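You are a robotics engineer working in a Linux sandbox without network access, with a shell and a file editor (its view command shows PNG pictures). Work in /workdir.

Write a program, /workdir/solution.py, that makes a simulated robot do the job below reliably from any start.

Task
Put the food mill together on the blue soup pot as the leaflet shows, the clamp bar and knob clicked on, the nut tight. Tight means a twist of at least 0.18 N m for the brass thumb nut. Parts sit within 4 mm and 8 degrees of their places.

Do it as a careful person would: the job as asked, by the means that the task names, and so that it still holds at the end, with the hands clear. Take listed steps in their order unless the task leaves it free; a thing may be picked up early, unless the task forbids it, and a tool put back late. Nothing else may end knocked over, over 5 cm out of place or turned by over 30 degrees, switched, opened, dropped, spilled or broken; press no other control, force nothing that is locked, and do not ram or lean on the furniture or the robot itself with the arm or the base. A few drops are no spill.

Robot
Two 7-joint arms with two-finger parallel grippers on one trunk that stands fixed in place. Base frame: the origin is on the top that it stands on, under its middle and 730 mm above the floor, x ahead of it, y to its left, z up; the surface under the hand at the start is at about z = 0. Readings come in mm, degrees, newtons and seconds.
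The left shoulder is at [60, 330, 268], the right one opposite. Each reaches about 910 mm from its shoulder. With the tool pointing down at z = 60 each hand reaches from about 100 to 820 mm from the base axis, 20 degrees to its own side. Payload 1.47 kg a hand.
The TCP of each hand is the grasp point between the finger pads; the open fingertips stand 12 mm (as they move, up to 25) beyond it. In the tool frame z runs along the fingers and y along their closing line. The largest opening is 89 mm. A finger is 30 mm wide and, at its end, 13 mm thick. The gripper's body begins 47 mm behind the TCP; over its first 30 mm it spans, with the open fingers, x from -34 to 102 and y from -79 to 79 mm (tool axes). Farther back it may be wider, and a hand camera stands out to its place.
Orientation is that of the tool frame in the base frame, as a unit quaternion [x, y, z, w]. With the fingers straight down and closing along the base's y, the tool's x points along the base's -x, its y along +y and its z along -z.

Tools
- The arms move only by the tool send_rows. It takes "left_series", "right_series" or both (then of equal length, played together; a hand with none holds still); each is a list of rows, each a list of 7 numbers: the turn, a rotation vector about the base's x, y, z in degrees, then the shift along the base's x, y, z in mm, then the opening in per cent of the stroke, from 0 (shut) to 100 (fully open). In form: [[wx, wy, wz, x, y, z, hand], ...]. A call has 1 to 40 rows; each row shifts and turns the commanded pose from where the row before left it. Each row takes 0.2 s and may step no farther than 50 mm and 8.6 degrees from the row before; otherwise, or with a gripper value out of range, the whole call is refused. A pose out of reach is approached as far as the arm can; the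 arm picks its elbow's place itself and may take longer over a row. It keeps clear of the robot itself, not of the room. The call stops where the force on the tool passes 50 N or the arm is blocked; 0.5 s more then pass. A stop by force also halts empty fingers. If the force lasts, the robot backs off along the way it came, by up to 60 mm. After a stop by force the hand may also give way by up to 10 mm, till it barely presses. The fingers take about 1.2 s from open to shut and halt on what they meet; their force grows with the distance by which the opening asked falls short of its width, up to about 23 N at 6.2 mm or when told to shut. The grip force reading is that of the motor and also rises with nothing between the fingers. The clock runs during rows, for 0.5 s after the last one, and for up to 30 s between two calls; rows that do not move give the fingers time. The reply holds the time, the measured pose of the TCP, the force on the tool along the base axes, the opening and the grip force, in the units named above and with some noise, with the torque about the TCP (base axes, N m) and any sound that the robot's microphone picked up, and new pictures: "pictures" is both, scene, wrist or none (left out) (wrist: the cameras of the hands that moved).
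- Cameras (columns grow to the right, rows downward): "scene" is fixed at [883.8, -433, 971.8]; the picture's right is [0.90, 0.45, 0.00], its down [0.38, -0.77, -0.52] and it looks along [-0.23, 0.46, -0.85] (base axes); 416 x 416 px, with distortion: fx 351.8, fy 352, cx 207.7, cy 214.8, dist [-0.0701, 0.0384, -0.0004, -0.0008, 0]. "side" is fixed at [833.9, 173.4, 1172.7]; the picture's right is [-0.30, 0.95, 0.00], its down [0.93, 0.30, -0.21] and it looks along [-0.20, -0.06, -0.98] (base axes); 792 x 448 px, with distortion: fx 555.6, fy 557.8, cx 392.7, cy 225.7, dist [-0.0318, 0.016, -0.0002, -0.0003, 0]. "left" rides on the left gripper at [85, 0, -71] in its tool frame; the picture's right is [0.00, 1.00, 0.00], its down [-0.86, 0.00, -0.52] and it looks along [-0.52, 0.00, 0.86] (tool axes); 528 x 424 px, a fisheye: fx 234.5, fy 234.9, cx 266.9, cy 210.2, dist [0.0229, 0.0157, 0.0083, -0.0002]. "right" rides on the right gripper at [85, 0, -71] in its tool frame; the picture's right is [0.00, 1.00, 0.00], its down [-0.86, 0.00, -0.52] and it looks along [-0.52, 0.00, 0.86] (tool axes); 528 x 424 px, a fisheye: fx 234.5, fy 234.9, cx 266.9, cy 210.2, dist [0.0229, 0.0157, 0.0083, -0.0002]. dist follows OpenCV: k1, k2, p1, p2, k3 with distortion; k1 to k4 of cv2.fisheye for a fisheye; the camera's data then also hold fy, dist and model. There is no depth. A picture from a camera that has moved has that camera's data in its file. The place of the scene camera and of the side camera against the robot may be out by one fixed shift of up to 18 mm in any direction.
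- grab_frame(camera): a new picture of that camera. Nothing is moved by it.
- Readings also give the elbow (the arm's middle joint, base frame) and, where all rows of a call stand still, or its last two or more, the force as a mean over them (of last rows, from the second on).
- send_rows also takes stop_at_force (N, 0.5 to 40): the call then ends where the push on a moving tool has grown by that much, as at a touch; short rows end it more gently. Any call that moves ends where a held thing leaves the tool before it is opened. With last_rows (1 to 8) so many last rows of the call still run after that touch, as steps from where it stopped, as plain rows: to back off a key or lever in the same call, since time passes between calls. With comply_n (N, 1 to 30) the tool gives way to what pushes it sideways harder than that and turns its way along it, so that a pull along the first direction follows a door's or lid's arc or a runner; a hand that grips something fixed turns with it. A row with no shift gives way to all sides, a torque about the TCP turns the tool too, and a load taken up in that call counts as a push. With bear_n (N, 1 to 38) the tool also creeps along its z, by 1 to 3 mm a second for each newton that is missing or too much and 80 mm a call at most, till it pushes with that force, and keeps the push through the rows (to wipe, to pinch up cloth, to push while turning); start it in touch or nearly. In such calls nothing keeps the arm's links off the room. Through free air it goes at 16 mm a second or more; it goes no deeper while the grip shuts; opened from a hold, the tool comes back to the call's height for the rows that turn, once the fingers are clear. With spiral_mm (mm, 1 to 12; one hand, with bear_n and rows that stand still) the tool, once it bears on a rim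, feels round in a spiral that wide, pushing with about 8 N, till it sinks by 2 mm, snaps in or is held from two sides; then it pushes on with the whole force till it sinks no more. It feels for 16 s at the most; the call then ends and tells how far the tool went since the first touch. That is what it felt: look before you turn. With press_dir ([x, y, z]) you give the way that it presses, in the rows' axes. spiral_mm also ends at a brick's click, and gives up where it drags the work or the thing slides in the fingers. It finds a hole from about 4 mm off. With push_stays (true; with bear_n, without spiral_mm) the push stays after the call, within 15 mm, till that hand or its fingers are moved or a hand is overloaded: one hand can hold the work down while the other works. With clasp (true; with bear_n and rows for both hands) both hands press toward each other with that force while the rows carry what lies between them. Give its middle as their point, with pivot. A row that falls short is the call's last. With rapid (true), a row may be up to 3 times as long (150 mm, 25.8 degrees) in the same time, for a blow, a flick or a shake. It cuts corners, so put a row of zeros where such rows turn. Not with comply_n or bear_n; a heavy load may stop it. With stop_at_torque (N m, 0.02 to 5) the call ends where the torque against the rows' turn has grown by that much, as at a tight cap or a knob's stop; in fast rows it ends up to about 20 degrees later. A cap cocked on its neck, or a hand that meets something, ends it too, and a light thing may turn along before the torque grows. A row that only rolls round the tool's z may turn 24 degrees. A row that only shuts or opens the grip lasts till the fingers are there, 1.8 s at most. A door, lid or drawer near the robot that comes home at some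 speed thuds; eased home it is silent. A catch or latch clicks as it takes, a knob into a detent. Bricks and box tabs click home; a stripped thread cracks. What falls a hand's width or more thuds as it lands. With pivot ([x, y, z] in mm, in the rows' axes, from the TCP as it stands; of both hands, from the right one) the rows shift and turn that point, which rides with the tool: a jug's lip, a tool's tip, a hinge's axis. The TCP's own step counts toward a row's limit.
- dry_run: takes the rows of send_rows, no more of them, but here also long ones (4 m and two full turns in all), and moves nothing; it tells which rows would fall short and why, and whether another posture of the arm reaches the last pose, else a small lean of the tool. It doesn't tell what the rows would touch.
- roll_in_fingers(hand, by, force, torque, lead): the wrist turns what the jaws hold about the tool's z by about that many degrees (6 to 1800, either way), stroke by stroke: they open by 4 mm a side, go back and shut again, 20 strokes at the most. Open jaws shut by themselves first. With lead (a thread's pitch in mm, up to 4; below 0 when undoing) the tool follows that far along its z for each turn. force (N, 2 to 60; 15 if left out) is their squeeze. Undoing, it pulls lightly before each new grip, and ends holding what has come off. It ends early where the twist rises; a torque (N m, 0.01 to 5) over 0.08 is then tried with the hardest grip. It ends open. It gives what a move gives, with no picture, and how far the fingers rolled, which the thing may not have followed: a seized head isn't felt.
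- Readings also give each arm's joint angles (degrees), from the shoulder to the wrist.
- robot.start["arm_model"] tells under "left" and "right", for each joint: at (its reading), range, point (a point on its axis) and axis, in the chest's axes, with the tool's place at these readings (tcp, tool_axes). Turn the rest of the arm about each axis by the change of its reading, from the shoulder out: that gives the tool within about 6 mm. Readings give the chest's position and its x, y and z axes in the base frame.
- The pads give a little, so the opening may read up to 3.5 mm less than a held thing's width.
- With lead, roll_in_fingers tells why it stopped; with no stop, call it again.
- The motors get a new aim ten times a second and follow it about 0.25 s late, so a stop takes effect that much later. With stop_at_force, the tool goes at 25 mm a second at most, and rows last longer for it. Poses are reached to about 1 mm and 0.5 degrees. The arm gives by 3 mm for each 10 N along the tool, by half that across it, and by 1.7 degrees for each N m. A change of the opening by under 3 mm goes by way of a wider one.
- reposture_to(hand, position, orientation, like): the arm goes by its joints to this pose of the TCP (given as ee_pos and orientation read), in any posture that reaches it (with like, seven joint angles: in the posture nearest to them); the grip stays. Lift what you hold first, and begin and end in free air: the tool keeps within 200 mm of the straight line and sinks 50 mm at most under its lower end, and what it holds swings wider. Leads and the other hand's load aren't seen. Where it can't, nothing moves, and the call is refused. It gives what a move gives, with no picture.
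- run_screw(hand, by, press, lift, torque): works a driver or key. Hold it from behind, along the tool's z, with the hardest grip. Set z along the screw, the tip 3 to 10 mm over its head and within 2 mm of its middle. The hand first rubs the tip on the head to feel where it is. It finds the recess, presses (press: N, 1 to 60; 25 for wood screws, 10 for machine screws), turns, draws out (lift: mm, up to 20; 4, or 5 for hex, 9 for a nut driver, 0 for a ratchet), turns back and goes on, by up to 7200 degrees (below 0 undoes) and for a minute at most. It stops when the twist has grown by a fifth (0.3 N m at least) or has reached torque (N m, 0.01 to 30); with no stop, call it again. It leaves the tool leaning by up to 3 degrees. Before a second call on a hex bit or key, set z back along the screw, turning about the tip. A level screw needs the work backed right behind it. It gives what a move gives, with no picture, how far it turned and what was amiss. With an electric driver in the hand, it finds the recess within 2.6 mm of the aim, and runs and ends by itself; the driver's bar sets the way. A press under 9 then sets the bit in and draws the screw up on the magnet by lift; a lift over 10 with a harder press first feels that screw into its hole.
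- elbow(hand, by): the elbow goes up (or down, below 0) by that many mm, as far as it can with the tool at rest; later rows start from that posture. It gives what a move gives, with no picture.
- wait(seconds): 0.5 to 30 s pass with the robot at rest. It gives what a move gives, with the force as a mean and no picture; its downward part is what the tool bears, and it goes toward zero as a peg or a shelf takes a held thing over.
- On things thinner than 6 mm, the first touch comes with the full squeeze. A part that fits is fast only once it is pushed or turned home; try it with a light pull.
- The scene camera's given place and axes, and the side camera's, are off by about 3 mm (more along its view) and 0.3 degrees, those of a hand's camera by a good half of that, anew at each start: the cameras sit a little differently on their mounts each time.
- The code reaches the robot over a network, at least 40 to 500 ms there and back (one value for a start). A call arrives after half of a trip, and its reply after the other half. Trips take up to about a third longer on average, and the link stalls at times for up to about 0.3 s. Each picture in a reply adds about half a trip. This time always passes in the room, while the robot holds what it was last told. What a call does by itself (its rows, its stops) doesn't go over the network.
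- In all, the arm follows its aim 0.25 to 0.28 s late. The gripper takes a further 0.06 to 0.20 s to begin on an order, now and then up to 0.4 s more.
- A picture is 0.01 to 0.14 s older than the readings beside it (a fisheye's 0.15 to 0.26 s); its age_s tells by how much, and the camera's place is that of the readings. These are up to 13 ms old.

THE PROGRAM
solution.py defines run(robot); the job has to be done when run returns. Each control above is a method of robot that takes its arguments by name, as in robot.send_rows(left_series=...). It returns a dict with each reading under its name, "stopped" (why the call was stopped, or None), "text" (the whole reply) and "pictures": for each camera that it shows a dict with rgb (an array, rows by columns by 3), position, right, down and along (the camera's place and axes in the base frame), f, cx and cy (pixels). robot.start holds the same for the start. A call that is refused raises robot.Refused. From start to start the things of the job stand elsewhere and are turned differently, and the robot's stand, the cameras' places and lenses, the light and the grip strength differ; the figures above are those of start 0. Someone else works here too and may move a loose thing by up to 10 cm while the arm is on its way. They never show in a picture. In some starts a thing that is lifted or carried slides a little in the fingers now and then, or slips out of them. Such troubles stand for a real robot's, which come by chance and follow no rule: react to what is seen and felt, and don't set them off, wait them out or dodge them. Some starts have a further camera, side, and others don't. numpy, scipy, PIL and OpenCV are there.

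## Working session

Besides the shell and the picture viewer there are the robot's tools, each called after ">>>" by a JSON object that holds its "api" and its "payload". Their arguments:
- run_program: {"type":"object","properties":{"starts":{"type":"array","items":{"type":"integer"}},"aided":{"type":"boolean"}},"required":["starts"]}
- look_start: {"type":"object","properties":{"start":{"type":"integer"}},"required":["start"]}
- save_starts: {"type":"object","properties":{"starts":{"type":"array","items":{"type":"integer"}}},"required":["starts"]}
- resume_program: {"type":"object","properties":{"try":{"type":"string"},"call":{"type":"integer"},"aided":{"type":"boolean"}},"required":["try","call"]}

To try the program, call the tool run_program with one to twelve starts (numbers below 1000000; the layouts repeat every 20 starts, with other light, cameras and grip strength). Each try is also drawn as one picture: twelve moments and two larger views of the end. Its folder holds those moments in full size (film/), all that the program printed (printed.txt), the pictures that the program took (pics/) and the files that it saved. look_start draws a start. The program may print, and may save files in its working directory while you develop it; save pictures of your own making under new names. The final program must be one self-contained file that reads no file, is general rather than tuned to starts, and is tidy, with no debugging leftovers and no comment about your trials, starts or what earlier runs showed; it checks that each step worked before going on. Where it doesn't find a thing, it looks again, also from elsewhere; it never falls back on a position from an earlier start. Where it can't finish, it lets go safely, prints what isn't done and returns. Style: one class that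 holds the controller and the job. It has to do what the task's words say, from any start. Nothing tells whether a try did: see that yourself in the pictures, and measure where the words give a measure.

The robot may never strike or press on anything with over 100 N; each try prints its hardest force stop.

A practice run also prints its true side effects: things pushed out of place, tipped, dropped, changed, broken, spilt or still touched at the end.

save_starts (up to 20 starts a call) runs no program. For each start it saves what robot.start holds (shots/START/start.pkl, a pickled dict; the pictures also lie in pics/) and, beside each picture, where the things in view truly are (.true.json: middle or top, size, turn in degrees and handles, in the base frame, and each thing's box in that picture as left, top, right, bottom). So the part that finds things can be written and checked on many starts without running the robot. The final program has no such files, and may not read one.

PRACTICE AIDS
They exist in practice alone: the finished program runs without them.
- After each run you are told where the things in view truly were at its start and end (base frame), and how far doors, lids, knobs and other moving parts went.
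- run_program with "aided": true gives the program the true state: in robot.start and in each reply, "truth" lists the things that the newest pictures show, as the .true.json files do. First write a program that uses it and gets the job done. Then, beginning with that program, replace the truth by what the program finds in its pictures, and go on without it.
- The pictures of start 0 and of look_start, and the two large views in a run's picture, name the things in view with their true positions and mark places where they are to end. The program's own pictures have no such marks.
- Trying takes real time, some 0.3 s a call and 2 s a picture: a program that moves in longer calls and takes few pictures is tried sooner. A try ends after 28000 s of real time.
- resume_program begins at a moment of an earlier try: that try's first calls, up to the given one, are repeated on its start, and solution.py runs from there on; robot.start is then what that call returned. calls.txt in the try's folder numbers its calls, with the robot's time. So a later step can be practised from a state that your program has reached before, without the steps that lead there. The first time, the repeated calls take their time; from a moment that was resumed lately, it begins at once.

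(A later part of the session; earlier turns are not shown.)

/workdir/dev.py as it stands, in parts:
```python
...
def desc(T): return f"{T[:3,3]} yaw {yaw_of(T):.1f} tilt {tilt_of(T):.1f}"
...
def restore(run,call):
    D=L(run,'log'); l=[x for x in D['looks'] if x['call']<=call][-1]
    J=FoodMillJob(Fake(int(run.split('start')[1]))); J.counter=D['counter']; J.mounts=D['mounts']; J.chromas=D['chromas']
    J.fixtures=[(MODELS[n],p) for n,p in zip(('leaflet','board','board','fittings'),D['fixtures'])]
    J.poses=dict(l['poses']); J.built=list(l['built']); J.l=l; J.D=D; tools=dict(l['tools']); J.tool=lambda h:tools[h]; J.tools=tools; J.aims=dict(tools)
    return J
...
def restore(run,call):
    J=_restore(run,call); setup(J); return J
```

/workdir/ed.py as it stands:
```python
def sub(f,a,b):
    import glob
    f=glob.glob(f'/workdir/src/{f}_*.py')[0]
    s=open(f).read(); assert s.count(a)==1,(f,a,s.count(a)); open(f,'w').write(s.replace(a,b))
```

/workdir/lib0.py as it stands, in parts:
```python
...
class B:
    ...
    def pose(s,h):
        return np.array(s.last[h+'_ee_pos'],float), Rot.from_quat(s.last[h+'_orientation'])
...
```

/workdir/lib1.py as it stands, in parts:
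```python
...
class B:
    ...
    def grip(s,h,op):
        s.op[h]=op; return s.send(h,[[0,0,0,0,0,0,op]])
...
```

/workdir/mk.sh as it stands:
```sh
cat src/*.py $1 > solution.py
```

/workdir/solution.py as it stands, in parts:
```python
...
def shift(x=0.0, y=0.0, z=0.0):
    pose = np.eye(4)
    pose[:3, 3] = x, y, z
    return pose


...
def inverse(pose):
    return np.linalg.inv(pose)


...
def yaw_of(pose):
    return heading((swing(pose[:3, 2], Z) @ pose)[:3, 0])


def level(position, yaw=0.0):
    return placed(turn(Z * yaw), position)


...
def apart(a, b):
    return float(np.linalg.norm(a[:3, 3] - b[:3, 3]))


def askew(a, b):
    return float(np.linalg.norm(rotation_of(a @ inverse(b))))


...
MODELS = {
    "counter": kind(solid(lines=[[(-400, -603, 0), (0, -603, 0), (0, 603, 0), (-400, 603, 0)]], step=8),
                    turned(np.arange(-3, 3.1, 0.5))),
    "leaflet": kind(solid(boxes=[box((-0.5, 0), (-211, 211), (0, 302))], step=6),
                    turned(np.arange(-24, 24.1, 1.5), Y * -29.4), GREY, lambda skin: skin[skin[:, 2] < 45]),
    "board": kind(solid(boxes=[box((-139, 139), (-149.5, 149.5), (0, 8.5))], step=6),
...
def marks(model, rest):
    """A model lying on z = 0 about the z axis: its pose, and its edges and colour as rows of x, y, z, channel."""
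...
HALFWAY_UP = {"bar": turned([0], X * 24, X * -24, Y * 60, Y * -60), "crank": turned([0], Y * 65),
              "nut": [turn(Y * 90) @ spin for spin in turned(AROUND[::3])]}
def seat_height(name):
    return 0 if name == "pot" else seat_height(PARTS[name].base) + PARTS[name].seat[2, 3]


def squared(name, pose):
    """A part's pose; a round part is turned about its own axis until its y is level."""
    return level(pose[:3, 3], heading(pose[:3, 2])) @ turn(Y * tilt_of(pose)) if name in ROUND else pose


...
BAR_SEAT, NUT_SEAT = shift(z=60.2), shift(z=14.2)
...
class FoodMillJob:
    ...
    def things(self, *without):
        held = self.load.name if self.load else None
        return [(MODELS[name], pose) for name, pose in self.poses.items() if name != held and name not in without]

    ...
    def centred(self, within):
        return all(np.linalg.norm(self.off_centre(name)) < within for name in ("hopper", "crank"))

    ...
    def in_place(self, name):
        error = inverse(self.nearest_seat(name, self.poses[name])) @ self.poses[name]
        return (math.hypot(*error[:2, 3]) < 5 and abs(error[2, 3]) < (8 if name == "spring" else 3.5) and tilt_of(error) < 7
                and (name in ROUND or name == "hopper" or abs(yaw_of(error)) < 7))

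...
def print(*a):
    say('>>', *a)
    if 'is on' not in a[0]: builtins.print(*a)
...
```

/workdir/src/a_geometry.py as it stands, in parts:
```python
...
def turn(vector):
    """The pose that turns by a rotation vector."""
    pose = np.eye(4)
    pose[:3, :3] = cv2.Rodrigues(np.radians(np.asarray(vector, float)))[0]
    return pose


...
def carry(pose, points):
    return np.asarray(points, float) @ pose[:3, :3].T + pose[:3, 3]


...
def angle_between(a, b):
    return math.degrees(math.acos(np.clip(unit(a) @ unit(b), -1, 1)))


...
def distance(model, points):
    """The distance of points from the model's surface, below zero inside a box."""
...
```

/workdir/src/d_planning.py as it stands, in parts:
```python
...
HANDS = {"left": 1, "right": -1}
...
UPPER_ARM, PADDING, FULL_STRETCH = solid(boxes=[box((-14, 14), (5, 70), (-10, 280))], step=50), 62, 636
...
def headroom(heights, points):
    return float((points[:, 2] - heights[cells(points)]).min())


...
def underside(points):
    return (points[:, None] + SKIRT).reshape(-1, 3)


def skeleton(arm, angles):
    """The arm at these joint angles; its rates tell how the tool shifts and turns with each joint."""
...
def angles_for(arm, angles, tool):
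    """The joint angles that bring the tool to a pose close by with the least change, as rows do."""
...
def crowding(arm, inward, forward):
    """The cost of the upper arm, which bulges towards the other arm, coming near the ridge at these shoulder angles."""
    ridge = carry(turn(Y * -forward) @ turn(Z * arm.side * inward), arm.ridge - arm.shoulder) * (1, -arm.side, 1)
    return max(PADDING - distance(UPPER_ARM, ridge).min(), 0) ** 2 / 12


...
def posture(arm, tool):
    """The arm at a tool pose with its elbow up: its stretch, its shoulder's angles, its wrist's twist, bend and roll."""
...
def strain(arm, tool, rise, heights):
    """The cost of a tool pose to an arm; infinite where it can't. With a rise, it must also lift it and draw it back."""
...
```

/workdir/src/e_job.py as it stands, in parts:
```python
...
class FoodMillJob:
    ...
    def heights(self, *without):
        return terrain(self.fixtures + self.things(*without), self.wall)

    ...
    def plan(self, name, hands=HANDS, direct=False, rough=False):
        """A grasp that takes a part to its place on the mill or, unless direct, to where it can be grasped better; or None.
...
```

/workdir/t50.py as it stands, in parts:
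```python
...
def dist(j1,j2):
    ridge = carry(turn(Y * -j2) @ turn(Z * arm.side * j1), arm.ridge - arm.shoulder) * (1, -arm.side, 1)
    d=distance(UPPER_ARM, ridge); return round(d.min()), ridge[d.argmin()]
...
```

>>> {"api": "run_program", "payload": {"starts": [98,99,80,81,82]}}

```text
start 98: the program ran to its end; ended at 1222 s after 564 calls; force stops 0; side effects: none; picture: runs/041_start98/film.png
truly, at the start (base frame, mm): enamel soup pot middle [660.0, -37.0, 45.0], turned 162.0 degrees; mill hopper middle [432.0, -402.0, 44.0], turned 178.0 degrees; sieve disc middle [486.0, 70.0, 19.0], turned 87.0 degrees; mill paddle middle [417.0, 365.0, 65.0], turned 66.0 degrees; coil spring middle [682.0, -393.0, 10.0], turned -90.0 degrees; crank arm middle [696.0, 253.0, 21.0], turned 163.0 degrees; clamp bar middle [576.0, 261.0, 25.0], turned 96.0 degrees; brass thumb nut middle [605.0, -473.0, 17.0], turned -53.0 degrees; crank knob middle [505.0, -75.0, 19.0], turned -86.0 degrees; beech board middle [532.0, 256.0, 15.0], turned 96.0 degrees; leaflet middle [212.0, 16.0, 133.0], turned 92.0 degrees; beech board middle [519.0, -350.0, 5.0], turned 86.0 degrees
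truly, at the end (base frame, mm): enamel soup pot middle [622.0, 15.0, 45.0], turned 162.0 degrees; mill hopper middle [661.0, 14.0, 105.0], turned -1.0 degrees; sieve disc middle [620.0, 15.0, 87.0], turned 120.0 degrees; mill paddle middle [619.0, 15.0, 133.0], turned -94.0 degrees; coil spring middle [619.0, 16.0, 124.0], turned -35.0 degrees; crank arm middle [620.0, -15.0, 180.0], turned -88.0 degrees; clamp bar middle [620.0, 15.0, 147.0], turned 179.0 degrees; brass thumb nut middle [619.0, 15.0, 187.0], turned -164.0 degrees; crank knob middle [622.0, -47.0, 189.0], turned -82.0 degrees; beech board middle [519.0, -350.0, 5.0], turned 86.0 degrees; beech board middle [532.0, 256.0, 15.0], turned 96.0 degrees
The nut is tight.
Stopped: the mill doesn't sit true on the pot. Not done: setting the mill true.

start 99: the program ran to its end; ended at 917 s after 439 calls; force stops 0; side effects: none; picture: runs/041_start99/film.png
truly, at the start (base frame, mm): enamel soup pot middle [506.0, 32.0, 45.0], turned -58.0 degrees; mill hopper middle [512.0, -368.0, 44.0], turned -133.0 degrees; sieve disc middle [464.0, 217.0, 22.0], turned 76.0 degrees; mill paddle middle [456.0, 459.0, 65.0], turned 108.0 degrees; coil spring middle [664.0, 128.0, 15.0], turned 68.0 degrees; crank arm middle [669.0, 392.0, 24.0], turned -81.0 degrees; clamp bar middle [584.0, 324.0, 25.0], turned 96.0 degrees; brass thumb nut middle [637.0, 53.0, 8.0], turned 83.0 degrees; crank knob middle [701.0, -382.0, 19.0], turned 55.0 degrees; leaflet middle [229.0, 29.0, 133.0], turned 101.0 degrees; beech board middle [539.0, 320.0, 15.0], turned 96.0 degrees; beech board middle [528.0, -258.0, 5.0], turned 89.0 degrees
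truly, at the end (base frame, mm): enamel soup pot middle [505.0, 32.0, 45.0], turned -58.0 degrees; mill hopper middle [465.0, 22.0, 105.0], turned -167.0 degrees; sieve disc middle [504.0, 31.0, 87.0], turned 68.0 degrees; mill paddle middle [505.0, 31.0, 133.0], turned 100.0 degrees; coil spring middle [505.0, 31.0, 124.0], turned 60.0 degrees; crank arm middle [497.0, 60.0, 180.0], turned 106.0 degrees; clamp bar middle [504.0, 31.0, 147.0], turned -166.0 degrees; brass thumb nut middle [505.0, 31.0, 187.0], turned -24.0 degrees; crank knob middle [488.0, 91.0, 189.0], turned 54.0 degrees; beech board middle [528.0, -258.0, 5.0], turned 89.0 degrees; beech board middle [539.0, 320.0, 15.0], turned 96.0 degrees
The nut is tight.
The food mill is put together.

start 80: the program ran to its end; ended at 1020 s after 464 calls; force stops 0; side effects: none; picture: runs/041_start80/film.png
truly, at the start (base frame, mm): enamel soup pot middle [458.0, 177.0, 45.0], turned -172.0 degrees; mill hopper middle [485.0, -150.0, 44.0], turned -90.0 degrees; sieve disc middle [481.0, 386.0, 22.0], turned 71.0 degrees; mill paddle middle [370.0, 564.0, 62.0], turned 105.0 degrees; coil spring middle [626.0, -343.0, 15.0], turned 176.0 degrees; crank arm middle [641.0, 536.0, 28.0], turned -97.0 degrees; clamp bar middle [633.0, 271.0, 20.0], turned 109.0 degrees; brass thumb nut middle [690.0, 133.0, 8.0], turned -134.0 degrees; crank knob middle [601.0, -241.0, 28.0], turned 142.0 degrees; leaflet middle [221.0, 256.0, 133.0], turned 91.0 degrees; beech board middle [530.0, -140.0, 5.0], turned 90.0 degrees; beech board middle [522.0, 462.0, 15.0], turned 86.0 degrees
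truly, at the end (base frame, mm): enamel soup pot middle [458.0, 177.0, 45.0], turned -172.0 degrees; mill hopper middle [499.0, 177.0, 105.0], turned -1.0 degrees; sieve disc middle [459.0, 179.0, 87.0], turned 68.0 degrees; mill paddle middle [458.0, 178.0, 133.0], turned -93.0 degrees; coil spring middle [459.0, 179.0, 124.0], turned 176.0 degrees; crank arm middle [458.0, 148.0, 180.0], turned -90.0 degrees; clamp bar middle [459.0, 178.0, 147.0], turned 179.0 degrees; brass thumb nut middle [458.0, 178.0, 187.0], turned 120.0 degrees; crank knob middle [458.0, 117.0, 189.0], turned 156.0 degrees; beech board middle [530.0, -140.0, 5.0], turned 90.0 degrees; beech board middle [522.0, 462.0, 15.0], turned 86.0 degrees
The nut is tight.
The food mill is put together.

start 81: the program ran to its end; ended at 1182 s after 493 calls; force stops 0; side effects: none; picture: runs/041_start81/film.png
truly, at the start (base frame, mm): enamel soup pot middle [527.0, -1.0, 45.0], turned 68.0 degrees; mill hopper middle [483.0, -321.0, 44.0], turned -87.0 degrees; sieve disc middle [439.0, 201.0, 22.0], turned 88.0 degrees; mill paddle middle [422.0, 342.0, 66.0], turned 66.0 degrees; coil spring middle [676.0, -98.0, 15.0], turned -125.0 degrees; crank arm middle [627.0, 216.0, 24.0], turned -136.0 degrees; clamp bar middle [536.0, 330.0, 25.0], turned 88.0 degrees; brass thumb nut middle [679.0, -375.0, 14.0], turned -86.0 degrees; crank knob middle [697.0, -253.0, 13.0], turned 86.0 degrees; leaflet middle [202.0, 28.0, 133.0], turned 94.0 degrees; beech board middle [506.0, 274.0, 15.0], turned 88.0 degrees; beech board middle [528.0, -308.0, 5.0], turned 93.0 degrees
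truly, at the end (base frame, mm): enamel soup pot middle [527.0, -1.0, 45.0], turned 68.0 degrees; mill hopper middle [487.0, -10.0, 105.0], turned -165.0 degrees; sieve disc middle [527.0, -1.0, 87.0], turned 92.0 degrees; mill paddle middle [528.0, 0.0, 133.0], turned 102.0 degrees; coil spring middle [528.0, -1.0, 124.0], turned -129.0 degrees; crank arm middle [519.0, 29.0, 180.0], turned 106.0 degrees; clamp bar middle [526.0, 0.0, 147.0], turned -166.0 degrees; brass thumb nut middle [527.0, 0.0, 187.0], turned 174.0 degrees; crank knob middle [510.0, 59.0, 189.0], turned 43.0 degrees; beech board middle [528.0, -308.0, 5.0], turned 93.0 degrees; beech board middle [506.0, 274.0, 15.0], turned 88.0 degrees
The nut is tight.
The food mill is put together.

start 82: the program ran to its end; ended at 1035 s after 461 calls; force stops 0; side effects: none; picture: runs/041_start82/film.png
truly, at the start (base frame, mm): enamel soup pot middle [498.0, -75.0, 45.0], turned 96.0 degrees; mill hopper middle [469.0, -352.0, 44.0], turned -96.0 degrees; sieve disc middle [535.0, 110.0, 22.0], turned -156.0 degrees; mill paddle middle [410.0, 339.0, 66.0], turned 59.0 degrees; coil spring middle [647.0, -301.0, 24.0], turned -159.0 degrees; crank arm middle [679.0, 8.0, 15.0], turned -153.0 degrees; clamp bar middle [642.0, 345.0, 20.0], turned 3.0 degrees; brass thumb nut middle [651.0, -461.0, 14.0], turned -100.0 degrees; crank knob middle [628.0, -91.0, 19.0], turned -161.0 degrees; leaflet middle [204.0, -51.0, 133.0], turned 95.0 degrees; beech board middle [533.0, 253.0, 15.0], turned 91.0 degrees; beech board middle [515.0, -347.0, 5.0], turned 84.0 degrees
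truly, at the end (base frame, mm): enamel soup pot middle [498.0, -75.0, 45.0], turned 96.0 degrees; mill hopper middle [459.0, -84.0, 105.0], turned -166.0 degrees; sieve disc middle [498.0, -75.0, 87.0], turned -156.0 degrees; mill paddle middle [498.0, -75.0, 133.0], turned 103.0 degrees; coil spring middle [498.0, -75.0, 124.0], turned -172.0 degrees; crank arm middle [489.0, -46.0, 180.0], turned 108.0 degrees; clamp bar middle [498.0, -75.0, 147.0], turned 13.0 degrees; brass thumb nut middle [498.0, -75.0, 187.0], turned 140.0 degrees; crank knob middle [479.0, -16.0, 189.0], turned -162.0 degrees; beech board middle [515.0, -347.0, 5.0], turned 84.0 degrees; beech board middle [533.0, 253.0, 15.0], turned 91.0 degrees
The nut is tight.
The food mill is put together.
```

```bash
cd /workdir; cat runs/041_start98/trace.txt | grep -v "guarded\|steer\|  grip" | cut -c1-200
```

```text
13s #9 survey (0,)
70s #27   track True [0.79] [-0.  -0.6  0. ] 
77s #32   close_at False 23.6 [ 0.6  0.7 27.1]
102s #48   track True [0.12] [-39.   52.1   0. ] 
102s #48 DRAWN [620.9  15.4   0. ] y0.0 t0.0 [ 0. -0. -0.]
125s #53 search hopper 0.50  [ 472.  -404.1    8.5] y177.6 t0.0 
125s #53 APPROACH hopper right final=True cost 19.1 w6 gap 22 grip [-69.7 -40.3  60.5] pitch 18 goalyaw -0 j [  -3   24    4  101  -10   72 -112]
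144s #58   close_at True 5.8 [-0.6 -0.3  1.8]
146s #60 pick_up True gap 4.6
162s #68   track True [0.74] [0.4 0.6 0. ] 
169s #72 lower True [621.7  16.9  68.9] y-0.3 t0.3 aim [621.4  16.   70.3] y-0.0 t0.0
177s #78 SITS hopper True [0.49, 0.5] [619.2  17.   68.2] y0.0 t0.4 off [-2.2  0.9 -2.1] 
177s #78 >> The hopper is on.
196s #88 search disc 0.71  [485.6  71.5   6.2] y-30.4 t6.4 
196s #88 APPROACH disc left final=True cost 8.2 w11.6 gap 27.6 grip [-0.  -2.9 30.3] pitch 10 goalyaw -45 j [  33   11    2  128  -15   36 -115]
212s #95 pick_up True gap 11.7
220s #100   track True [0.45] [0. 0. 0.] 
220s #100   measure hopper True [0.51] [622.3  16.8  66.6] y-0.4 t0.4 
228s #104 lower True [622.7  17.2  73.6] y-45.1 t0.3 aim [622.3  16.9  72.8] y-45.0 t0.4
238s #110   track True [0.41] [0. 0. 0.] 
238s #110 SITS disc True [0.55, 0.55] [622.9  18.3  73.8] y-45.0 t2.7 off [-0.3  0.6  1. ] 
238s #110 >> The disc is on.
254s #119 search paddle 0.73  [417.5 364.7   8. ] y65.7 t0.0 
254s #119 APPROACH paddle left final=True cost 4.0 w12.4 gap 28.4 grip [ 0.   0.  77.5] pitch 0 goalyaw -91 j [ 20 -16 -25 147  -9  47 112]
267s #126 pick_up True gap 12.4
280s #133   track True [0.38] [0. 0. 0.] 
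280s #133   measure disc True [0.33] [618.3  16.7  73.8] y-44.7 t0.1 
288s #137 lower True [618.1  15.9  76. ] y-90.5 t0.2 aim [618.3  16.7  76. ] y-90.5 t0.1
297s #143   track True [0.37] [0. 0. 0.] 
297s #143 SITS paddle True [0.59, 0.59] [618.4  16.2  76.1] y-89.7 t0.0 off [ 1.  -0.5  0.1] 
297s #143 >> The paddle is on.
342s #153 search spring 0.47  [ 666.1 -392.8    8.9] y-1.2 t90.0 
342s #153 APPROACH spring right final=False cost 29.4 w19.6 gap 35.6 grip [-20.1   0.   15. ] pitch 90 goalyaw 89 j [ 18  43 -31  86  24  58 -21]
386s #163 pick_up True gap 20.4
399s #171 set down
416s #176 search spring 0.55  [ 520.7 -412.9   17.4] y89.1 t90.0 
416s #176 APPROACH spring right final=True cost 18.1 w19.6 gap 35.6 grip [-18.3   0.   25.5] pitch 32 goalyaw -45 j [ -41   41    6   98   41   84 -145]
436s #183 pick_up True gap 20.5
446s #189   track True [0.42] [0. 0. 0.] 
446s #189   blade -89.3 
446s #189   measure paddle True [0.49, 0.1, 0.08] [619.5  14.9  76.3] y-89.3 t0.2 
460s #197 lower True [619.6  14.2 114.9] y-45.2 t0.5 aim [619.4  15.  119. ] y-45.0 t0.2
468s #203   track True [0.42] [0. 0. 0.] 
468s #203 SITS spring True [0.6, 0.41] [620.9  15.2 107.4] y-45.0 t2.9 off [0.3 0.3 0.4] 
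468s #203 >> The spring is on.
483s #212 search bar 0.81  [576.3 260.9   8.3] y96.1 t0.0 
483s #212 APPROACH bar left final=True cost 5.9 w26.6 gap 42.6 grip [-0.   0.  33.4] pitch 0 goalyaw 178 j [ 23  20 -16 115   8  46 -82]
495s #219 pick_up True gap 27.0
505s #225   track True [0.43] [0. 0. 0.] 
505s #225   blade -88.8 
505s #225   measure paddle True [0.14, 0.15, 0.13] [617.9  15.8  76. ] y-88.8 t0.1 
520s #235    ! heard: snap
520s #235 lower True [619.2  15.  130. ] y-179.9 t0.2 aim [618.4  14.2 126.8] y-179.7 t0.0
528s #241   track True [0.34] [0. 0. 0.] 
528s #241 SITS bar True [0.51, 0.77] [618.5  14.3 130.3] y-179.8 t0.5 off [ 4.8 -0.9 -0.2] 
528s #241 >> The bar is on.
539s #247 search crank 0.58  [722.  244.9   0.7] y162.3 t8.8 
539s #247 APPROACH crank left final=True cost 14.6 w7.6 gap 23.6 grip [62.6 -2.1 29.7] pitch 10 goalyaw -89 j [  8  46 -10  72  16  74 -96]
556s #255 pick_up True gap 7.4
567s #261   track True [0.53] [0. 0. 0.] 
567s #261   blade -89.4 
567s #261   measure paddle True [0.19, 0.16, 0.17] [616.4  14.3  76.3] y-89.4 t1.0 
576s #267 lower True [618.4  14.3 163.9] y-89.5 t0.9 aim [617.9  14.4 164. ] y-89.4 t1.0
585s #273   track True [0.51] [0. 0. 0.] 
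585s #273 SITS crank True [0.55, 0.55] [617.4  14.5 164.2] y-89.2 t3.1 off [-0.6  0.   0.2] 
585s #273 >> The crank is on.
606s #285 search nut 0.77  [ 605.2 -473.2    7.9] y90.6 t0.0 
606s #285 APPROACH nut right final=True cost 10.5 w26.6 gap 42.6 grip [ 0.  -0.  26.4] pitch 0 goalyaw 150 j [  -3   28  -13  104    8   49 -109]
621s #292 pick_up True gap 26.6
633s #299   track True [0.48] [0. 0. 0.] 
633s #299   blade -89.6 
633s #299   measure paddle True [0.13, 0.08, 0.02] [616.5  14.1  76.3] y-89.6 t0.7 
639s #303 lower True [617.8  13.8 184.3] y150.2 t1.0 aim [617.8  14.3 185. ] y150.0 t0.7
647s #309   track True [0.49] [0. 0. 0.] 
647s #309 SITS nut True [0.8, 0.8] [617.5  14.4 185.5] y150.0 t1.2 off [-0.6 -0.1  0.5] 
647s #309 >> The nut is on.
663s #317 HOLD True right 6.4 gap 7.8 [  9.  34.  -5. 100.  84.  79.  48.]
678s #327   track True [0.45] [0. 0. 0.] 
678s #327   measure nut True [0.65] [617.6  14.8 185.8] y150.3 t0.8 
678s #327 NUT before 
737s #334 turn_nut 720 None holder F [-0.3, -0.2, 0.2]
750s #344   track True [0.46] [0. 0. 0.] 
750s #344   measure nut True [0.65] [617.9  14.4 183.5] y150.4 t0.6 
750s #344 NUT before 
809s #351 turn_nut 720 None holder F [-0.1, 0.5, 0.0]
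822s #361   track True [0.45] [0. 0. 0.] 
822s #361   measure nut True [0.65] [618.3  13.5 182.2] y150.4 t0.5 
822s #361 NUT before 
882s #368 turn_nut 720 None holder F [-0.5, -0.2, 0.3]
894s #378   track True [0.45] [0. 0. 0.] 
894s #378   measure nut True [0.66] [619.8  13.3 179.8] y150.6 t0.6 
894s #378 NUT before 
930s #385 turn_nut 720 201.0 holder F [0.3, 0.3, 1.3]
941s #394   track True [0.45] [0. 0. 0.] 
941s #394   measure nut True [0.66] [623.4  13.5 179.1] y150.0 t0.8 
941s #394 NUT before 
964s #401 turn_nut 720 30.0 holder F [1.0, -0.2, 0.4]
976s #410   track True [0.45] [0. 0. 0.] 
976s #410   measure nut True [0.66] [623.9  14.5 179.7] y149.2 t0.6 
976s #410   measure crank True [0.56, 0.41, 0.56] [623.8  14.8 165.1] y-94.4 t0.1 
976s #410 NUT done True 
980s #412 >> The nut is tight.
998s #422 search knob 0.70  [504.2 -75.1  -0.5] y0.0 t0.0 
998s #422 APPROACH knob left final=True cost 5.7 w25.6 gap 41.6 grip [-1.6  0.4 29.3] pitch 10 goalyaw 0 j [ 37  25   8 105 -13  42  40]
1013s #430 pick_up True gap 26.2
1021s #435   track True [0.43] [0. 0. 0.] 
1021s #435   measure crank True [0.53, 0.36, 0.53] [623.7  14.5 165.2] y-96.2 t0.1 
1035s #444    ! heard: snap
1035s #444 lower True [618.7 -47.2 169.6] y-0.3 t0.1 aim [617.1 -47.2 169.3] y-0.0 t0.1
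1043s #450   track True [0.46] [0. 0. 0.] 
1043s #450 SITS knob True [0.82, 0.82] [618.2 -46.8 169.5] y-0.3 t0.6 off [ 2.  -0.   0.2] 
1043s #450 >> The knob is on.
1063s #463   track True [0.44] [0. 0. 0.] 
1063s #463   measure bar True [0.72] [624.6  14.4 131.5] y179.0 t0.3 
1063s #463   measure crank True [0.6, 0.6, 0.6] [623.8  14.9 165.7] y-95.0 t0.1 
1063s #463   measure knob True [0.81] [618.6 -46.4 170.6] y-95.0 t0.0 
1063s #463   blade -99.8 
1063s #463 INSPECT [-2.8  2.1] [-4.3  0.5] 6.3
1100s #487   track True [0.48] [0. 0. 0.] 
1100s #487   measure bar True [0.73] [620.8  14.5 132. ] y179.2 t0.3 
1100s #487   measure crank True [0.59, 0.5, 0.59] [619.7  15.5 165.7] y-87.7 t0.0 
1100s #487   measure knob True [0.81] [622.6 -45.8 170.6] y-87.7 t0.0 
1100s #487   blade -92.7 
1100s #487 INSPECT [0.7 1.9] [-0.3 -0.1] -0.6
1137s #511   track True [0.46] [0. 0. 0.] 
1137s #511   measure bar True [0.72] [620.9  14.7 131.9] y179.1 t0.2 
1137s #511   measure crank True [0.59, 0.59, 0.59] [619.8  15.7 165.8] y-87.6 t0.1 
1137s #511   measure knob True [0.8] [622.8 -45.6 170.7] y-87.6 t0.1 
1137s #511   blade -92.5 
1137s #511 INSPECT [1.1 1.6] [-0.3 -0.3] -0.8
1173s #535   track True [0.47] [0. 0. 0.] 
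1173s #535   measure bar True [0.73] [620.7  14.7 131.7] y179.1 t0.3 
1173s #535   measure crank True [0.59, 0.55, 0.59] [619.8  15.9 165.7] y-88.7 t0.1 
1173s #535   measure knob True [0.82] [621.2 -45.5 170.8] y-88.7 t0.0 
1173s #535   blade -93.5 
1173s #535 INSPECT [1.  1.6] [-0.3 -0.5] 0.3
1212s #559   track True [0.48] [0. 0. 0.] 
1212s #559   measure bar True [0.74] [620.3  14.6 131.5] y179.1 t0.2 
1212s #559   measure crank True [0.59, 0.52, 0.59] [619.1  15.1 165.6] y-88.3 t0.1 
1212s #559   measure knob True [0.83] [621.5 -46.2 170.5] y-88.3 t0.0 
1212s #559   blade -93.5 
1212s #559 INSPECT [1.2 1.5] [0.3 0.2] 0.1
1212s #559 >> Stopped: the mill doesn't sit true on the pot. Not done: setting the mill true.
1222s #564 END ['pot', 'hopper', 'disc', 'paddle', 'spring', 'bar', 'crank', 'nut', 'knob'] cpu 334 elbow-wall 188 j1 2.8 steps 10
```

```bash
cd /workdir; grep -n "BAR_SEAT" src/*.py; cat > e31.py <<'E'
from ed import sub
sub('e','BAR_SEAT, NUT_SEAT = shift(z=60.2), shift(z=14.2)','NUT_SEAT = shift(z=14.2)')
sub('e','''            seat = level((self.poses["hopper"] @ BAR_SEAT)[:3, 3], yaw_of(seat))
''','''            seat = level(self.bar_seat(), yaw_of(seat))
''')
sub('e','''        bar = inverse(self.poses["hopper"]) @ self.poses["bar"]
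        if not self.centred(3.5) or abs(astray) > 5 or apart(bar, BAR_SEAT) > 3.5 or not self.in_place("knob"):
''','''        bar_off = math.dist(self.poses["bar"][:3, 3], self.bar_seat())
        if not self.centred(3.5) or abs(astray) > 5 or bar_off > 3.5 or not self.in_place("knob"):
''')
sub('e','''    def yaws(self, name):''','''    def bar_seat(self):
        """The bar goes on over the paddle's shaft, but clicks onto the middle of the hopper."""
        return (*self.poses["hopper"][:2, 3], seat_height("bar"))

    def yaws(self, name):''')
E
python e31.py; sh mk.sh; awk 'length>130' solution.py | wc -l; awk '{ if (length>m) m=length } END {print m}' solution.py; python -m pyflakes solution.py 2>&1 | head; python - <<'E'
import re,ast
s=open('/workdir/solution.py').read(); t=ast.parse(s)
names=[n.name for n in ast.walk(t) if isinstance(n,(ast.FunctionDef,ast.ClassDef))]
for n in t.body:
    if isinstance(n,ast.Assign):
        names+=[x.id for tg in n.targets for x in ast.walk(tg) if isinstance(x,ast.Name)]
print([n for n in names if len(re.findall(r'\b'+n+r'\b',s))<2])
E
for s in 99 80 81 82; do echo "== $s"; grep -E "!|False|None|slip|SHUT|SLID|set down|DRAWN|END|survey|INSPECT|hopper True" runs/041_start$s/trace.txt | grep -v "guarded\|heard: snap\|heard: click\|turn_nut" | cut -c1-190; done
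```

```text
src/e_job.py:9:BAR_SEAT, NUT_SEAT = shift(z=60.2), shift(z=14.2)
src/e_job.py:643:            seat = level((self.poses["hopper"] @ BAR_SEAT)[:3, 3], yaw_of(seat))
src/e_job.py:964:        if not self.centred(3.5) or abs(astray) > 5 or apart(bar, BAR_SEAT) > 3.5 or not self.in_place("knob"):
5
136
python3.13: No module named pyflakes
['__init__']
== 99
19s #13 survey (0,)
19s #13 DRAWN [505.7  31.9   0. ] y0.0 t0.0 [ 0. -0. -0.]
108s #44 SITS hopper True [0.53, 0.53] [505.9  32.1  70.3] y-165.0 t0.2 off [0.9 0.2 0. ] 
143s #65   measure hopper True [0.53] [506.9  32.1  70.4] y-165.2 t0.1 
420s #225    ! the left upper arm leant on something, up to 5 N
725s #327    ! stopped in row 1 (left hand): the held thing left the tool; the commanded pose is now the measured one
866s #408 INSPECT [2.2 0.1] [ 2.9 -0.2] 1.7
903s #431 INSPECT [0.8 0.3] [0.1 0.7] -0.3
917s #439 END ['pot', 'hopper', 'disc', 'paddle', 'spring', 'bar', 'crank', 'nut', 'knob'] cpu 144 elbow-wall 279 j1 2.2 steps 13
== 80
16s #12 survey (0,)
16s #12 DRAWN [457.3 178.    0. ] y0.0 t0.0 [ 0. -0. -0.]
107s #42 SITS hopper True [0.55, 0.55] [456.5 177.9  70.4] y-0.8 t0.3 off [-1.5  0.7  0.1] 
144s #63   measure hopper True [0.53] [455.2 178.4  70.4] y-0.7 t0.2 
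380s #197 APPROACH crank None
401s #207 survey (0,)
966s #435 INSPECT [-2.6 -1.1] [-3.  -1.7] 8.5
1008s #459 INSPECT [-0.8 -0.4] [-0.1 -1.2] 1.2
1020s #464 END ['pot', 'hopper', 'disc', 'paddle', 'spring', 'bar', 'crank', 'nut', 'knob'] cpu 156 elbow-wall 365 j1 -28.1 steps 15
== 81
21s #13 survey (0,)
21s #13 DRAWN [527.  -1.   0.] y0.0 t0.0 [ 0.  0. -0.]
117s #43 SITS hopper True [0.55, 0.55] [528.1  -1.2  69.5] y-165.1 t0.4 off [ 1.4 -0.6 -0.8] 
157s #64   measure hopper True [0.53] [528.5  -0.9  70. ] y-165.2 t0.0 
919s #368 APPROACH knob right final=False cost 25.1 w25.6 gap 41.6 grip [-20.   0.  20.] pitch 90 goalyaw -94 j [ 6 35  1 95 -4 43 14]
974s #384 set down
1081s #440 INSPECT [2.1 0.7] [3. 1.] 12.8
1130s #466 INSPECT [ 0.4 -0.1] [-0.3 -0.4] -3.6
1174s #490 INSPECT [ 0.5 -0. ] [-0.5 -0.3] 0.7
1182s #493 END ['pot', 'hopper', 'disc', 'paddle', 'spring', 'bar', 'crank', 'nut', 'knob'] cpu 195 elbow-wall 259 j1 -2.0 steps 10
== 82
15s #9 survey (0,)
15s #9 DRAWN [498.1 -74.8   0. ] y0.0 t0.0 [ 0.  0. -0.]
107s #38 SITS hopper True [0.48, 0.48] [497.7 -73.8  69.2] y-165.0 t0.3 off [ 0.1  0.8 -1.1] 
136s #55   measure hopper True [0.53] [498.4 -73.9  70.2] y-165.1 t0.2 
389s #191 survey (0,)
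988s #434 INSPECT [ 2.1 -0. ] [ 1.8 -0.1] 6.7
1028s #458 INSPECT [-0.3 -0.1] [-0.5  0.7] -1.6
1035s #461 END ['pot', 'hopper', 'disc', 'paddle', 'spring', 'bar', 'crank', 'nut', 'knob'] cpu 246 elbow-wall 183 j1 -6.8 steps 16
```

```bash
cd /workdir; grep -n "" runs/041_start99/trace.txt | sed -n '/#21[0-9] /,/#24[0-9] /p' | cut -c1-220; echo; grep -n "#32[0-9] \|#33[0-9] " runs/041_start99/trace.txt | cut -c1-220; sed -n '/^22[0-9]\b/p' runs/041_start99/calls.txt | cut -c1-200; head -3 runs/041_start99/calls.txt | cut -c1-300; echo; sed -n '/#18[0-9] /,/#21[0-9] /p' runs/041_start82/trace.txt | cut -c1-200; grep -h "leant" runs/0[34]*/trace.txt | cut -c1-150; grep -l "leant" runs/0[34]*/trace.txt
```

```text
77:386s #210   track True [0.47] [0. 0. 0.] 
78:386s #210 SITS crank True [0.6, 0.6] [507.   32.5 164.5] y106.8 t4.0 off [-0.1 -0.3  0.5] 
79:386s #210 >> The crank is on.
80:404s #217 search nut 0.74  [636.7  52.3  -1.4] y-0.0 t0.0 
81:404s #217 APPROACH nut left final=True cost 17.1 w26.6 gap 42.6 grip [-12.    6.9  28.8] pitch 10 goalyaw -120 j [22 44 -3 73 12 66 67]
82:413s #220     steer left 2 [21. 47. -1. 67. 10. 71. 55.] -> [ 30.  48. -16.  66.  21.  73.  50.]
83:420s #225    ! the left upper arm leant on something, up to 5 N
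84:423s #228   grip True moved(tool) [-0.1 -0.1  1. ] [0.3 0.5 0.2] [0.74, 0.74, 0.72, 0.71] gap 27.9 
85:427s #229 pick_up True gap 27.9
86:432s #233   grip True moved(tool) [-0.2 -0.   0.3] [-0.  -0.5  0.2] [0.74, 0.15, 0.71, 0.71] gap 27.9 
87:432s #233   track True [0.46] [0. 0. 0.] 
88:432s #233   blade 107.2 
89:432s #233   measure paddle True [0.18, 0.18, 0.16] [507.1  33.   76. ] y107.2 t0.1 
90:438s #237     guarded False left [-0.   0.1  7.1] F [-0.6, 0.5, -0.4] part [507.   33.4 188.1] y-120.0 t0.3
91:440s #239     guarded False left [-0.  -1.4  7.2] F [-1.1, -0.2, -0.8] part [508.2  32.  188.1] y-120.0 t0.2
92:441s #240   grip True moved(tool) [-0.1 -0.   0.1] [ 0.1 -0.1 -0.1] [0.73, 0.24, 0.7, 0.69] gap 27.9 

115:723s #325 turn_nut 720 126.0 holder F [0.3, -0.1, 0.2]
116:725s #327    ! stopped in row 1 (left hand): the held thing left the tool; the commanded pose is now the measured one
117:734s #334   track True [0.52] [0. 0. 0.] 
118:734s #334   measure nut True [0.67] [502.   33.6 178.9] y-120.6 t0.6 
119:734s #334 NUT before 
220 413.1 s reposture_to
221 414.3 s send_rows
222 415.2 s send_rows
223 416.4 s send_rows
224 418.6 s send_rows
225 420.0 s send_rows
226 421.4 s send_rows
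227 422.6 s send_rows
228 423.4 s send_rows
229 426.9 s send_rows
1 0.8 s send_rows
2 2.4 s reposture_to
3 3.3 s reposture_to

375s #183     steer left 3 [ 32. -20. -20. 122.  -7.  77. -45.] -> [  6. -19.   3. 122.   1.  77. -52.]
389s #191 survey (0,)
389s #191   track True [0.5] [0. 0. 0.] 
389s #191 search knob 0.56  [631.7 -88.   -1.5] y-0.1 t9.4 
389s #191 search nut 0.60  [ 646.8 -460.9    4.2] y-40.9 t31.0 
389s #191 search crank 0.50  [702.6  22.5   4.8] y-152.3 t0.0 
423s #207   track True [0.52] [0. 0. 0.] 
423s #207 search crank 0.50  [704.6  22.1   0.4] y-152.5 t0.0 
423s #207 search crank 0.50 76 [704.6  22.1   0.4] y-152.5 t0.0 
423s #207 search crank 0.50 92 [704.6  22.1   0.4] y-152.5 t0.0 
423s #207 search crank 0.50 144 [704.6  22.1   0.4] y-152.5 t0.0 
457s #217 search crank 0.53  [705.4  22.1  -1.3] y-152.8 t0.0 
332s #157    ! the left upper arm leant on something, up to 4 N
334s #158    ! the left upper arm leant on something, up to 10 N
335s #159    ! the left upper arm leant on something, up to 10 N
337s #160    ! the left upper arm leant on something, up to 10 N
13s #10    ! the right upper arm leant on something, up to 76 N
16s #11    ! the right upper arm leant on something, up to 55 N
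20s #13    ! the right upper arm leant on something, up to 49 N
22s #14    ! the right upper arm leant on something, up to 42 N
31s #22    ! the right upper arm leant on something, up to 44 N
32s #23    ! the right upper arm leant on something, up to 8 N
64s #24    ! the right upper arm leant on something, up to 6 N
66s #25    ! the right upper arm leant on something, up to 7 N
67s #26    ! the right upper arm leant on something, up to 6 N
68s #27    ! the right upper arm leant on something, up to 6 N
70s #28    ! the right upper arm leant on something, up to 7 N
72s #29    ! the right upper arm leant on something, up to 6 N
73s #30    ! the right upper arm leant on something, up to 6 N
74s #31    ! the right upper arm leant on something, up to 6 N
76s #32    ! the right upper arm leant on something, up to 6 N
382s #194    ! the left upper arm leant on something, up to 32 N
469s #241    ! the right upper arm leant on something, up to 18 N
470s #242    ! the right upper arm leant on something, up to 16 N
471s #243    ! the right upper arm leant on something, up to 13 N
420s #225    ! the left upper arm leant on something, up to 5 N
runs/031_start24/trace.txt
runs/033_start44/trace.txt
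runs/037_start36/trace.txt
runs/038_start66/trace.txt
runs/041_start99/trace.txt
```

```bash
cd /workdir; cat > t75.py <<'E'
from dev import *
J=restore('041_start99',217)
def dist(arm,a):
    ridge = carry(turn(Y * -a[1]) @ turn(Z * arm.side * a[0]), arm.ridge - arm.shoulder) * (1, -arm.side, 1)
    d=distance(UPPER_ARM, ridge); return d.min(), ridge[d.argmin()]
arm=J.arms['left']
print(desc(J.fixtures[0][1]))
for a in ([22,44],[21,47],[30,48]): print(a,dist(arm,a),crowding(arm,*a))
J.poses['nut']=level((636.7,52.3,0))
t=time.time(); p=J.plan('nut'); print(p.hand,p.cost,p.grip[:3,3],time.time()-t)
for h in HANDS:
    p=J.plan('nut',[h]); print(h,p and (p.cost,p.final))
    if p:
        g=p.pose@p.grip; u=posture(J.arms[h],g); print(u.inward,u.forward,u.stretch,dist(J.arms[h],(u.inward,u.forward)), headroom(J.heights('nut'),underside(u.bones)))
l=[x for x in J.D['looks'] if x['call']==228][0]; print(desc(l['tool']))
a=np.array([30.,48,-16,66,21,73,50]); print(desc(skeleton(arm,a).tool))
g=shift(z=-25)@l['tool']
for s in np.linspace(0,1,5):
    a=angles_for(arm,a,shift(z=50*(1-s))@g); a=angles_for(arm,a,shift(z=50*(1-s))@g); print(a,dist(arm,a),headroom(J.heights('nut'),underside(skeleton(arm,a).bones)))
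E
python t75.py
```

```text
[322.78  47.47   2.55] yaw 11.2 tilt 29.4
[22, 44] (np.float64(66.70439501256264), array([80.7 , 68.49, 74.22])) 0.0
[21, 47] (np.float64(61.88412128855243), array([75.88, 70.39, 77.45])) 0.0011189896472291272
[30, 48] (np.float64(66.99485334401948), array([80.99, 52.57, 85.96])) 0.0
left 17.639656634942813 [ 9.99  9.99 30.32] 6.964876890182495
left (np.float64(17.639656634942813), np.True_)
21.67583172968321 50.818402074226455 585.719556344687 (np.float64(57.07617472687161), array([71.08, 69.11, 82.97])) 81.76327898011863
right None
[649.7  58.8  54.9] yaw -159.2 tilt 169.8
[660.2   72.77 115.5 ] yaw -133.7 tilt 170.6
[ 30.04  52.12 -13.36  63.8   18.29  73.28  38.58] (np.float64(60.63130814326131), array([74.63, 52.48, 91.59])) 128.13498416493258
[ 30.06  52.97 -13.23  64.39  18.49  71.87  38.32] (np.float64(59.27183800318869), array([73.27, 52.45, 92.69])) 118.04147803681792
[ 30.05  53.89 -13.09  64.84  18.7   70.52  38.08] (np.float64(57.76339221935653), array([71.76, 52.47, 93.86])) 109.36063129200073
[ 30.02  54.89 -12.94  65.16  18.9   69.23  37.84] (np.float64(56.10662623108351), array([70.11, 52.53, 95.07])) 99.05473514572498
[ 29.98  55.96 -12.78  65.36  19.11  67.98  37.62] (np.float64(54.30255809089711), array([68.3 , 52.62, 96.33])) 88.64412429152316
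```

```bash
cd /workdir; cat >> t75.py <<'E'
u=posture(arm,g); print('posture',u.inward,u.forward,u.stretch,[(s,round(dist(arm,(u.inward+s,u.forward+s*s/100))[0],1)) for s in (0,15,30)], strain(arm,g,60,J.heights('nut')))
for way in (1,-1):
    b=a.copy(); drift=way*np.eye(7)[0]
    for i in range(8):
        idle=np.linalg.svd(skeleton(arm,b).rates)[2][-1]; drift=idle*math.copysign(12,idle@drift); b=angles_for(arm,b+drift,g); print(way,b,round(dist(arm,b)[0],1),round(skeleton(arm,b).splay))
E
python t75.py | tail -17
```

```text
posture 22.36364084652081 55.10352868749423 604.2845597614813 [(0, np.float64(51.1)), (15, np.float64(55.1)), (30, np.float64(44.9))] 6.397094241247233
1 [ 34.46  57.18 -20.64  64.95  26.06  69.51  34.54] 54.3 34
1 [ 38.68  58.95 -28.47  64.46  33.03  71.49  31.65] 52.6 47
1 [ 42.55  61.24 -36.26  63.9   40.04  73.92  28.96] 49.3 59
1 [ 46.01  64.02 -44.    63.31  47.1   76.76  26.54] 44.5 69
1 [ 48.99  67.23 -51.66  62.73  54.19  80.    24.41] 38.3 79
1 [ 51.46  70.81 -59.24  62.19  61.32  83.56  22.62] 31.0 88
1 [ 53.4   74.7  -66.74  61.73  68.49  87.41  21.2 ] 23.0 95
1 [ 54.8   78.81 -74.17  61.37  75.7   91.46  20.17] 15.3 100
-1 [25.32 55.28 -4.92 65.66 12.17 66.92 40.82] 52.8 8
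-1 [20.6  55.17  2.91 65.83  5.2  66.32 44.13] 49.8 5
-1 [15.89 55.63 10.71 65.87 -1.81 66.2  47.49] 46.7 18
-1 [11.31 56.64 18.45 65.76 -8.88 66.58 50.87] 44.1 31
-1 [  6.95  58.22  26.13  65.51 -16.03  67.45  54.22] 42.5 44
-1 [  2.9   60.33  33.72  65.13 -23.25  68.84  57.48] 41.8 56
-1 [ -0.77  62.95  41.24  64.64 -30.54  70.73  60.59] 42.0 67
-1 [ -3.98  66.04  48.68  64.07 -37.88  73.13  63.48] 42.8 78
```

```bash
cd /workdir; cat > e32.py <<'E'
from ed import sub
sub('d','''    return max(PADDING - distance(UPPER_ARM, ridge).min(), 0) ** 2 / 12''','''    inside = max(PADDING - distance(UPPER_ARM, ridge).min(), 0)
    return inside ** 2 / 12 + 3 * min(max(inside - 3, 0), 5)''')
E
python e32.py; cat > t76.py <<'E'
from dev import *
import dev,re,os
def dist(arm,a):
    ridge = carry(turn(Y * -a[1]) @ turn(Z * arm.side * a[0]), arm.ridge - arm.shoulder) * (1, -arm.side, 1)
    return distance(UPPER_ARM, ridge).min()
def bestd(arm,g):
    u=posture(arm,g); return max(dist(arm,(u.inward+s,u.forward+s*s/100)) for s in (0,15,30))
# closest approach of the best swing at every grasp and release of the logged runs
for run in sorted(os.listdir('runs')):
    if run[:3] not in('038','039','040','041') or not os.path.exists(f'runs/{run}/log.pkl'): continue
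    J=restore(run,50); out=[]
    for l in J.D['looks']:
        if l['load'] and l['gap']<30:
            ld=l['load']; arm=J.arms[ld['hand']]
            for tag,g in (('pick',ld['pose']@ld['grip']),('goal',ld['goal']@ld['grip'])):
                d=bestd(arm,g)
                if d<60 and (ld['name'],tag) not in [o[:2] for o in out]: out.append((ld['name'],tag,round(d),l['call']))
    print(run,out)
J=restore('041_start99',217); J.poses['nut']=level((636.7,52.3,0)); p=J.plan('nut'); print(p.hand,p.cost,p.grip[:3,3],angle_between(p.grip[:3,2],-Z),bestd(J.arms[p.hand],p.pose@p.grip))
E
python t76.py
```

```text
038_start60 []
038_start61 []
038_start62 []
038_start63 []
038_start64 [('bar', 'pick', 59, 159)]
038_start65 []
038_start66 []
038_start67 [('crank', 'pick', 44, 188)]
038_start68 []
038_start69 []
039_start71 [('crank', 'pick', 56, 194)]
039_start73 []
039_start74 []
039_start75 [('nut', 'pick', 58, 251)]
039_start76 []
039_start77 []
040_start70 []
040_start71 [('crank', 'pick', 57, 191)]
040_start72 [('paddle', 'pick', 58, 101), ('bar', 'pick', 58, 176)]
040_start77 []
040_start86 []
041_start80 []
041_start81 []
041_start82 []
041_start98 []
041_start99 [('crank', 'pick', 59, 189), ('nut', 'pick', 55, 228)]
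left 17.639656634942813 [ 9.99  9.99 30.32] 10.00000000064994 62.275037112270354
```

```bash
cd /workdir; awk 'length>130 {print FILENAME": "$0}' src/*.py
```

```text
src/d_planning.py:         start += askew(tool, arms[hand][1]) / 180 + sum(20 for other in failed if apart(tool, other) < 30 and askew(tool, other) < 40)
src/e_job.py:         for name, window, floor in (("leaflet", ((60, 380), (-400, 450)), 2.3), ("board", ((200, front), (middle, middle + 600)), 0),
src/e_job.py:         window = ((150, front + 20), (middle - 603, middle + 603)) if around is None else [(at - 135, at + 135) for at in around[:2]]
src/e_job.py:         fits = [fit_edges(BLADE_ENDS, paddle @ turn(Z * yaw), views, (0.3, 0.3, 0.3, 0.1, 0.1, 3), (3, 2, 2), self.things(), paddle)
src/e_job.py:             lying, *halfway = [shift(z=0.5) @ marks(MODELS[name], rest)[0] for rest in [squared(name, pose), *HALFWAY_UP.get(name, ())]]
```

```bash
cd /workdir; cat > e33.py <<'E'
from ed import sub
sub('d','''        start += askew(tool, arms[hand][1]) / 180 + sum(20 for other in failed if apart(tool, other) < 30 and askew(tool, other) < 40)
''','''        start += askew(tool, arms[hand][1]) / 180
        start += sum(20 for other in failed if apart(tool, other) < 30 and askew(tool, other) < 40)
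''')
sub('e','''((60, 380), (-400, 450)), 2.3), ("board", ((200, front), (middle, middle + 600)), 0),
''','''((60, 380), (-400, 450)), 2.3),
                                    ("board", ((200, front), (middle, middle + 600)), 0),
''')
sub('e','''        window = ((150, front + 20), (middle - 603, middle + 603)) if around is None else [(at - 135, at + 135) for at in around[:2]]
''','''        window = ((150, front + 20), (middle - 603, middle + 603)) if around is None else window_around(around)
''')
sub('e','''            window = [(at - 135, at + 135) for at in carry(known, model.middle)[:2]]
''','''            window = window_around(carry(known, model.middle))
''')
sub('c','''def guesses(model, views''','''def window_around(point):
    return [(at - 135, at + 135) for at in point[:2]]


def guesses(model, views''')
sub('e','''(0.3, 0.3, 0.3, 0.1, 0.1, 3), (3, 2, 2), self.things(), paddle)
                for yaw in range(-12, 13, 3)]''','''(0.3, 0.3, 0.3, 0.1, 0.1, 3), (3, 2, 2),
                          self.things(), paddle) for yaw in range(-12, 13, 3)]''')
sub('e','''[shift(z=0.5) @ marks(MODELS[name], rest)[0] for rest in [squared(name, pose), *HALFWAY_UP.get(name, ())]]''','''[shift(z=0.5) @ marks(MODELS[name], rest)[0]
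                               for rest in [squared(name, pose), *HALFWAY_UP.get(name, ())]]''')
E
python e33.py; sh mk.sh debug.py; python -c "import ast;ast.parse(open('solution.py').read())"; cp -r src old/src_042
```

```text
(no output)
```

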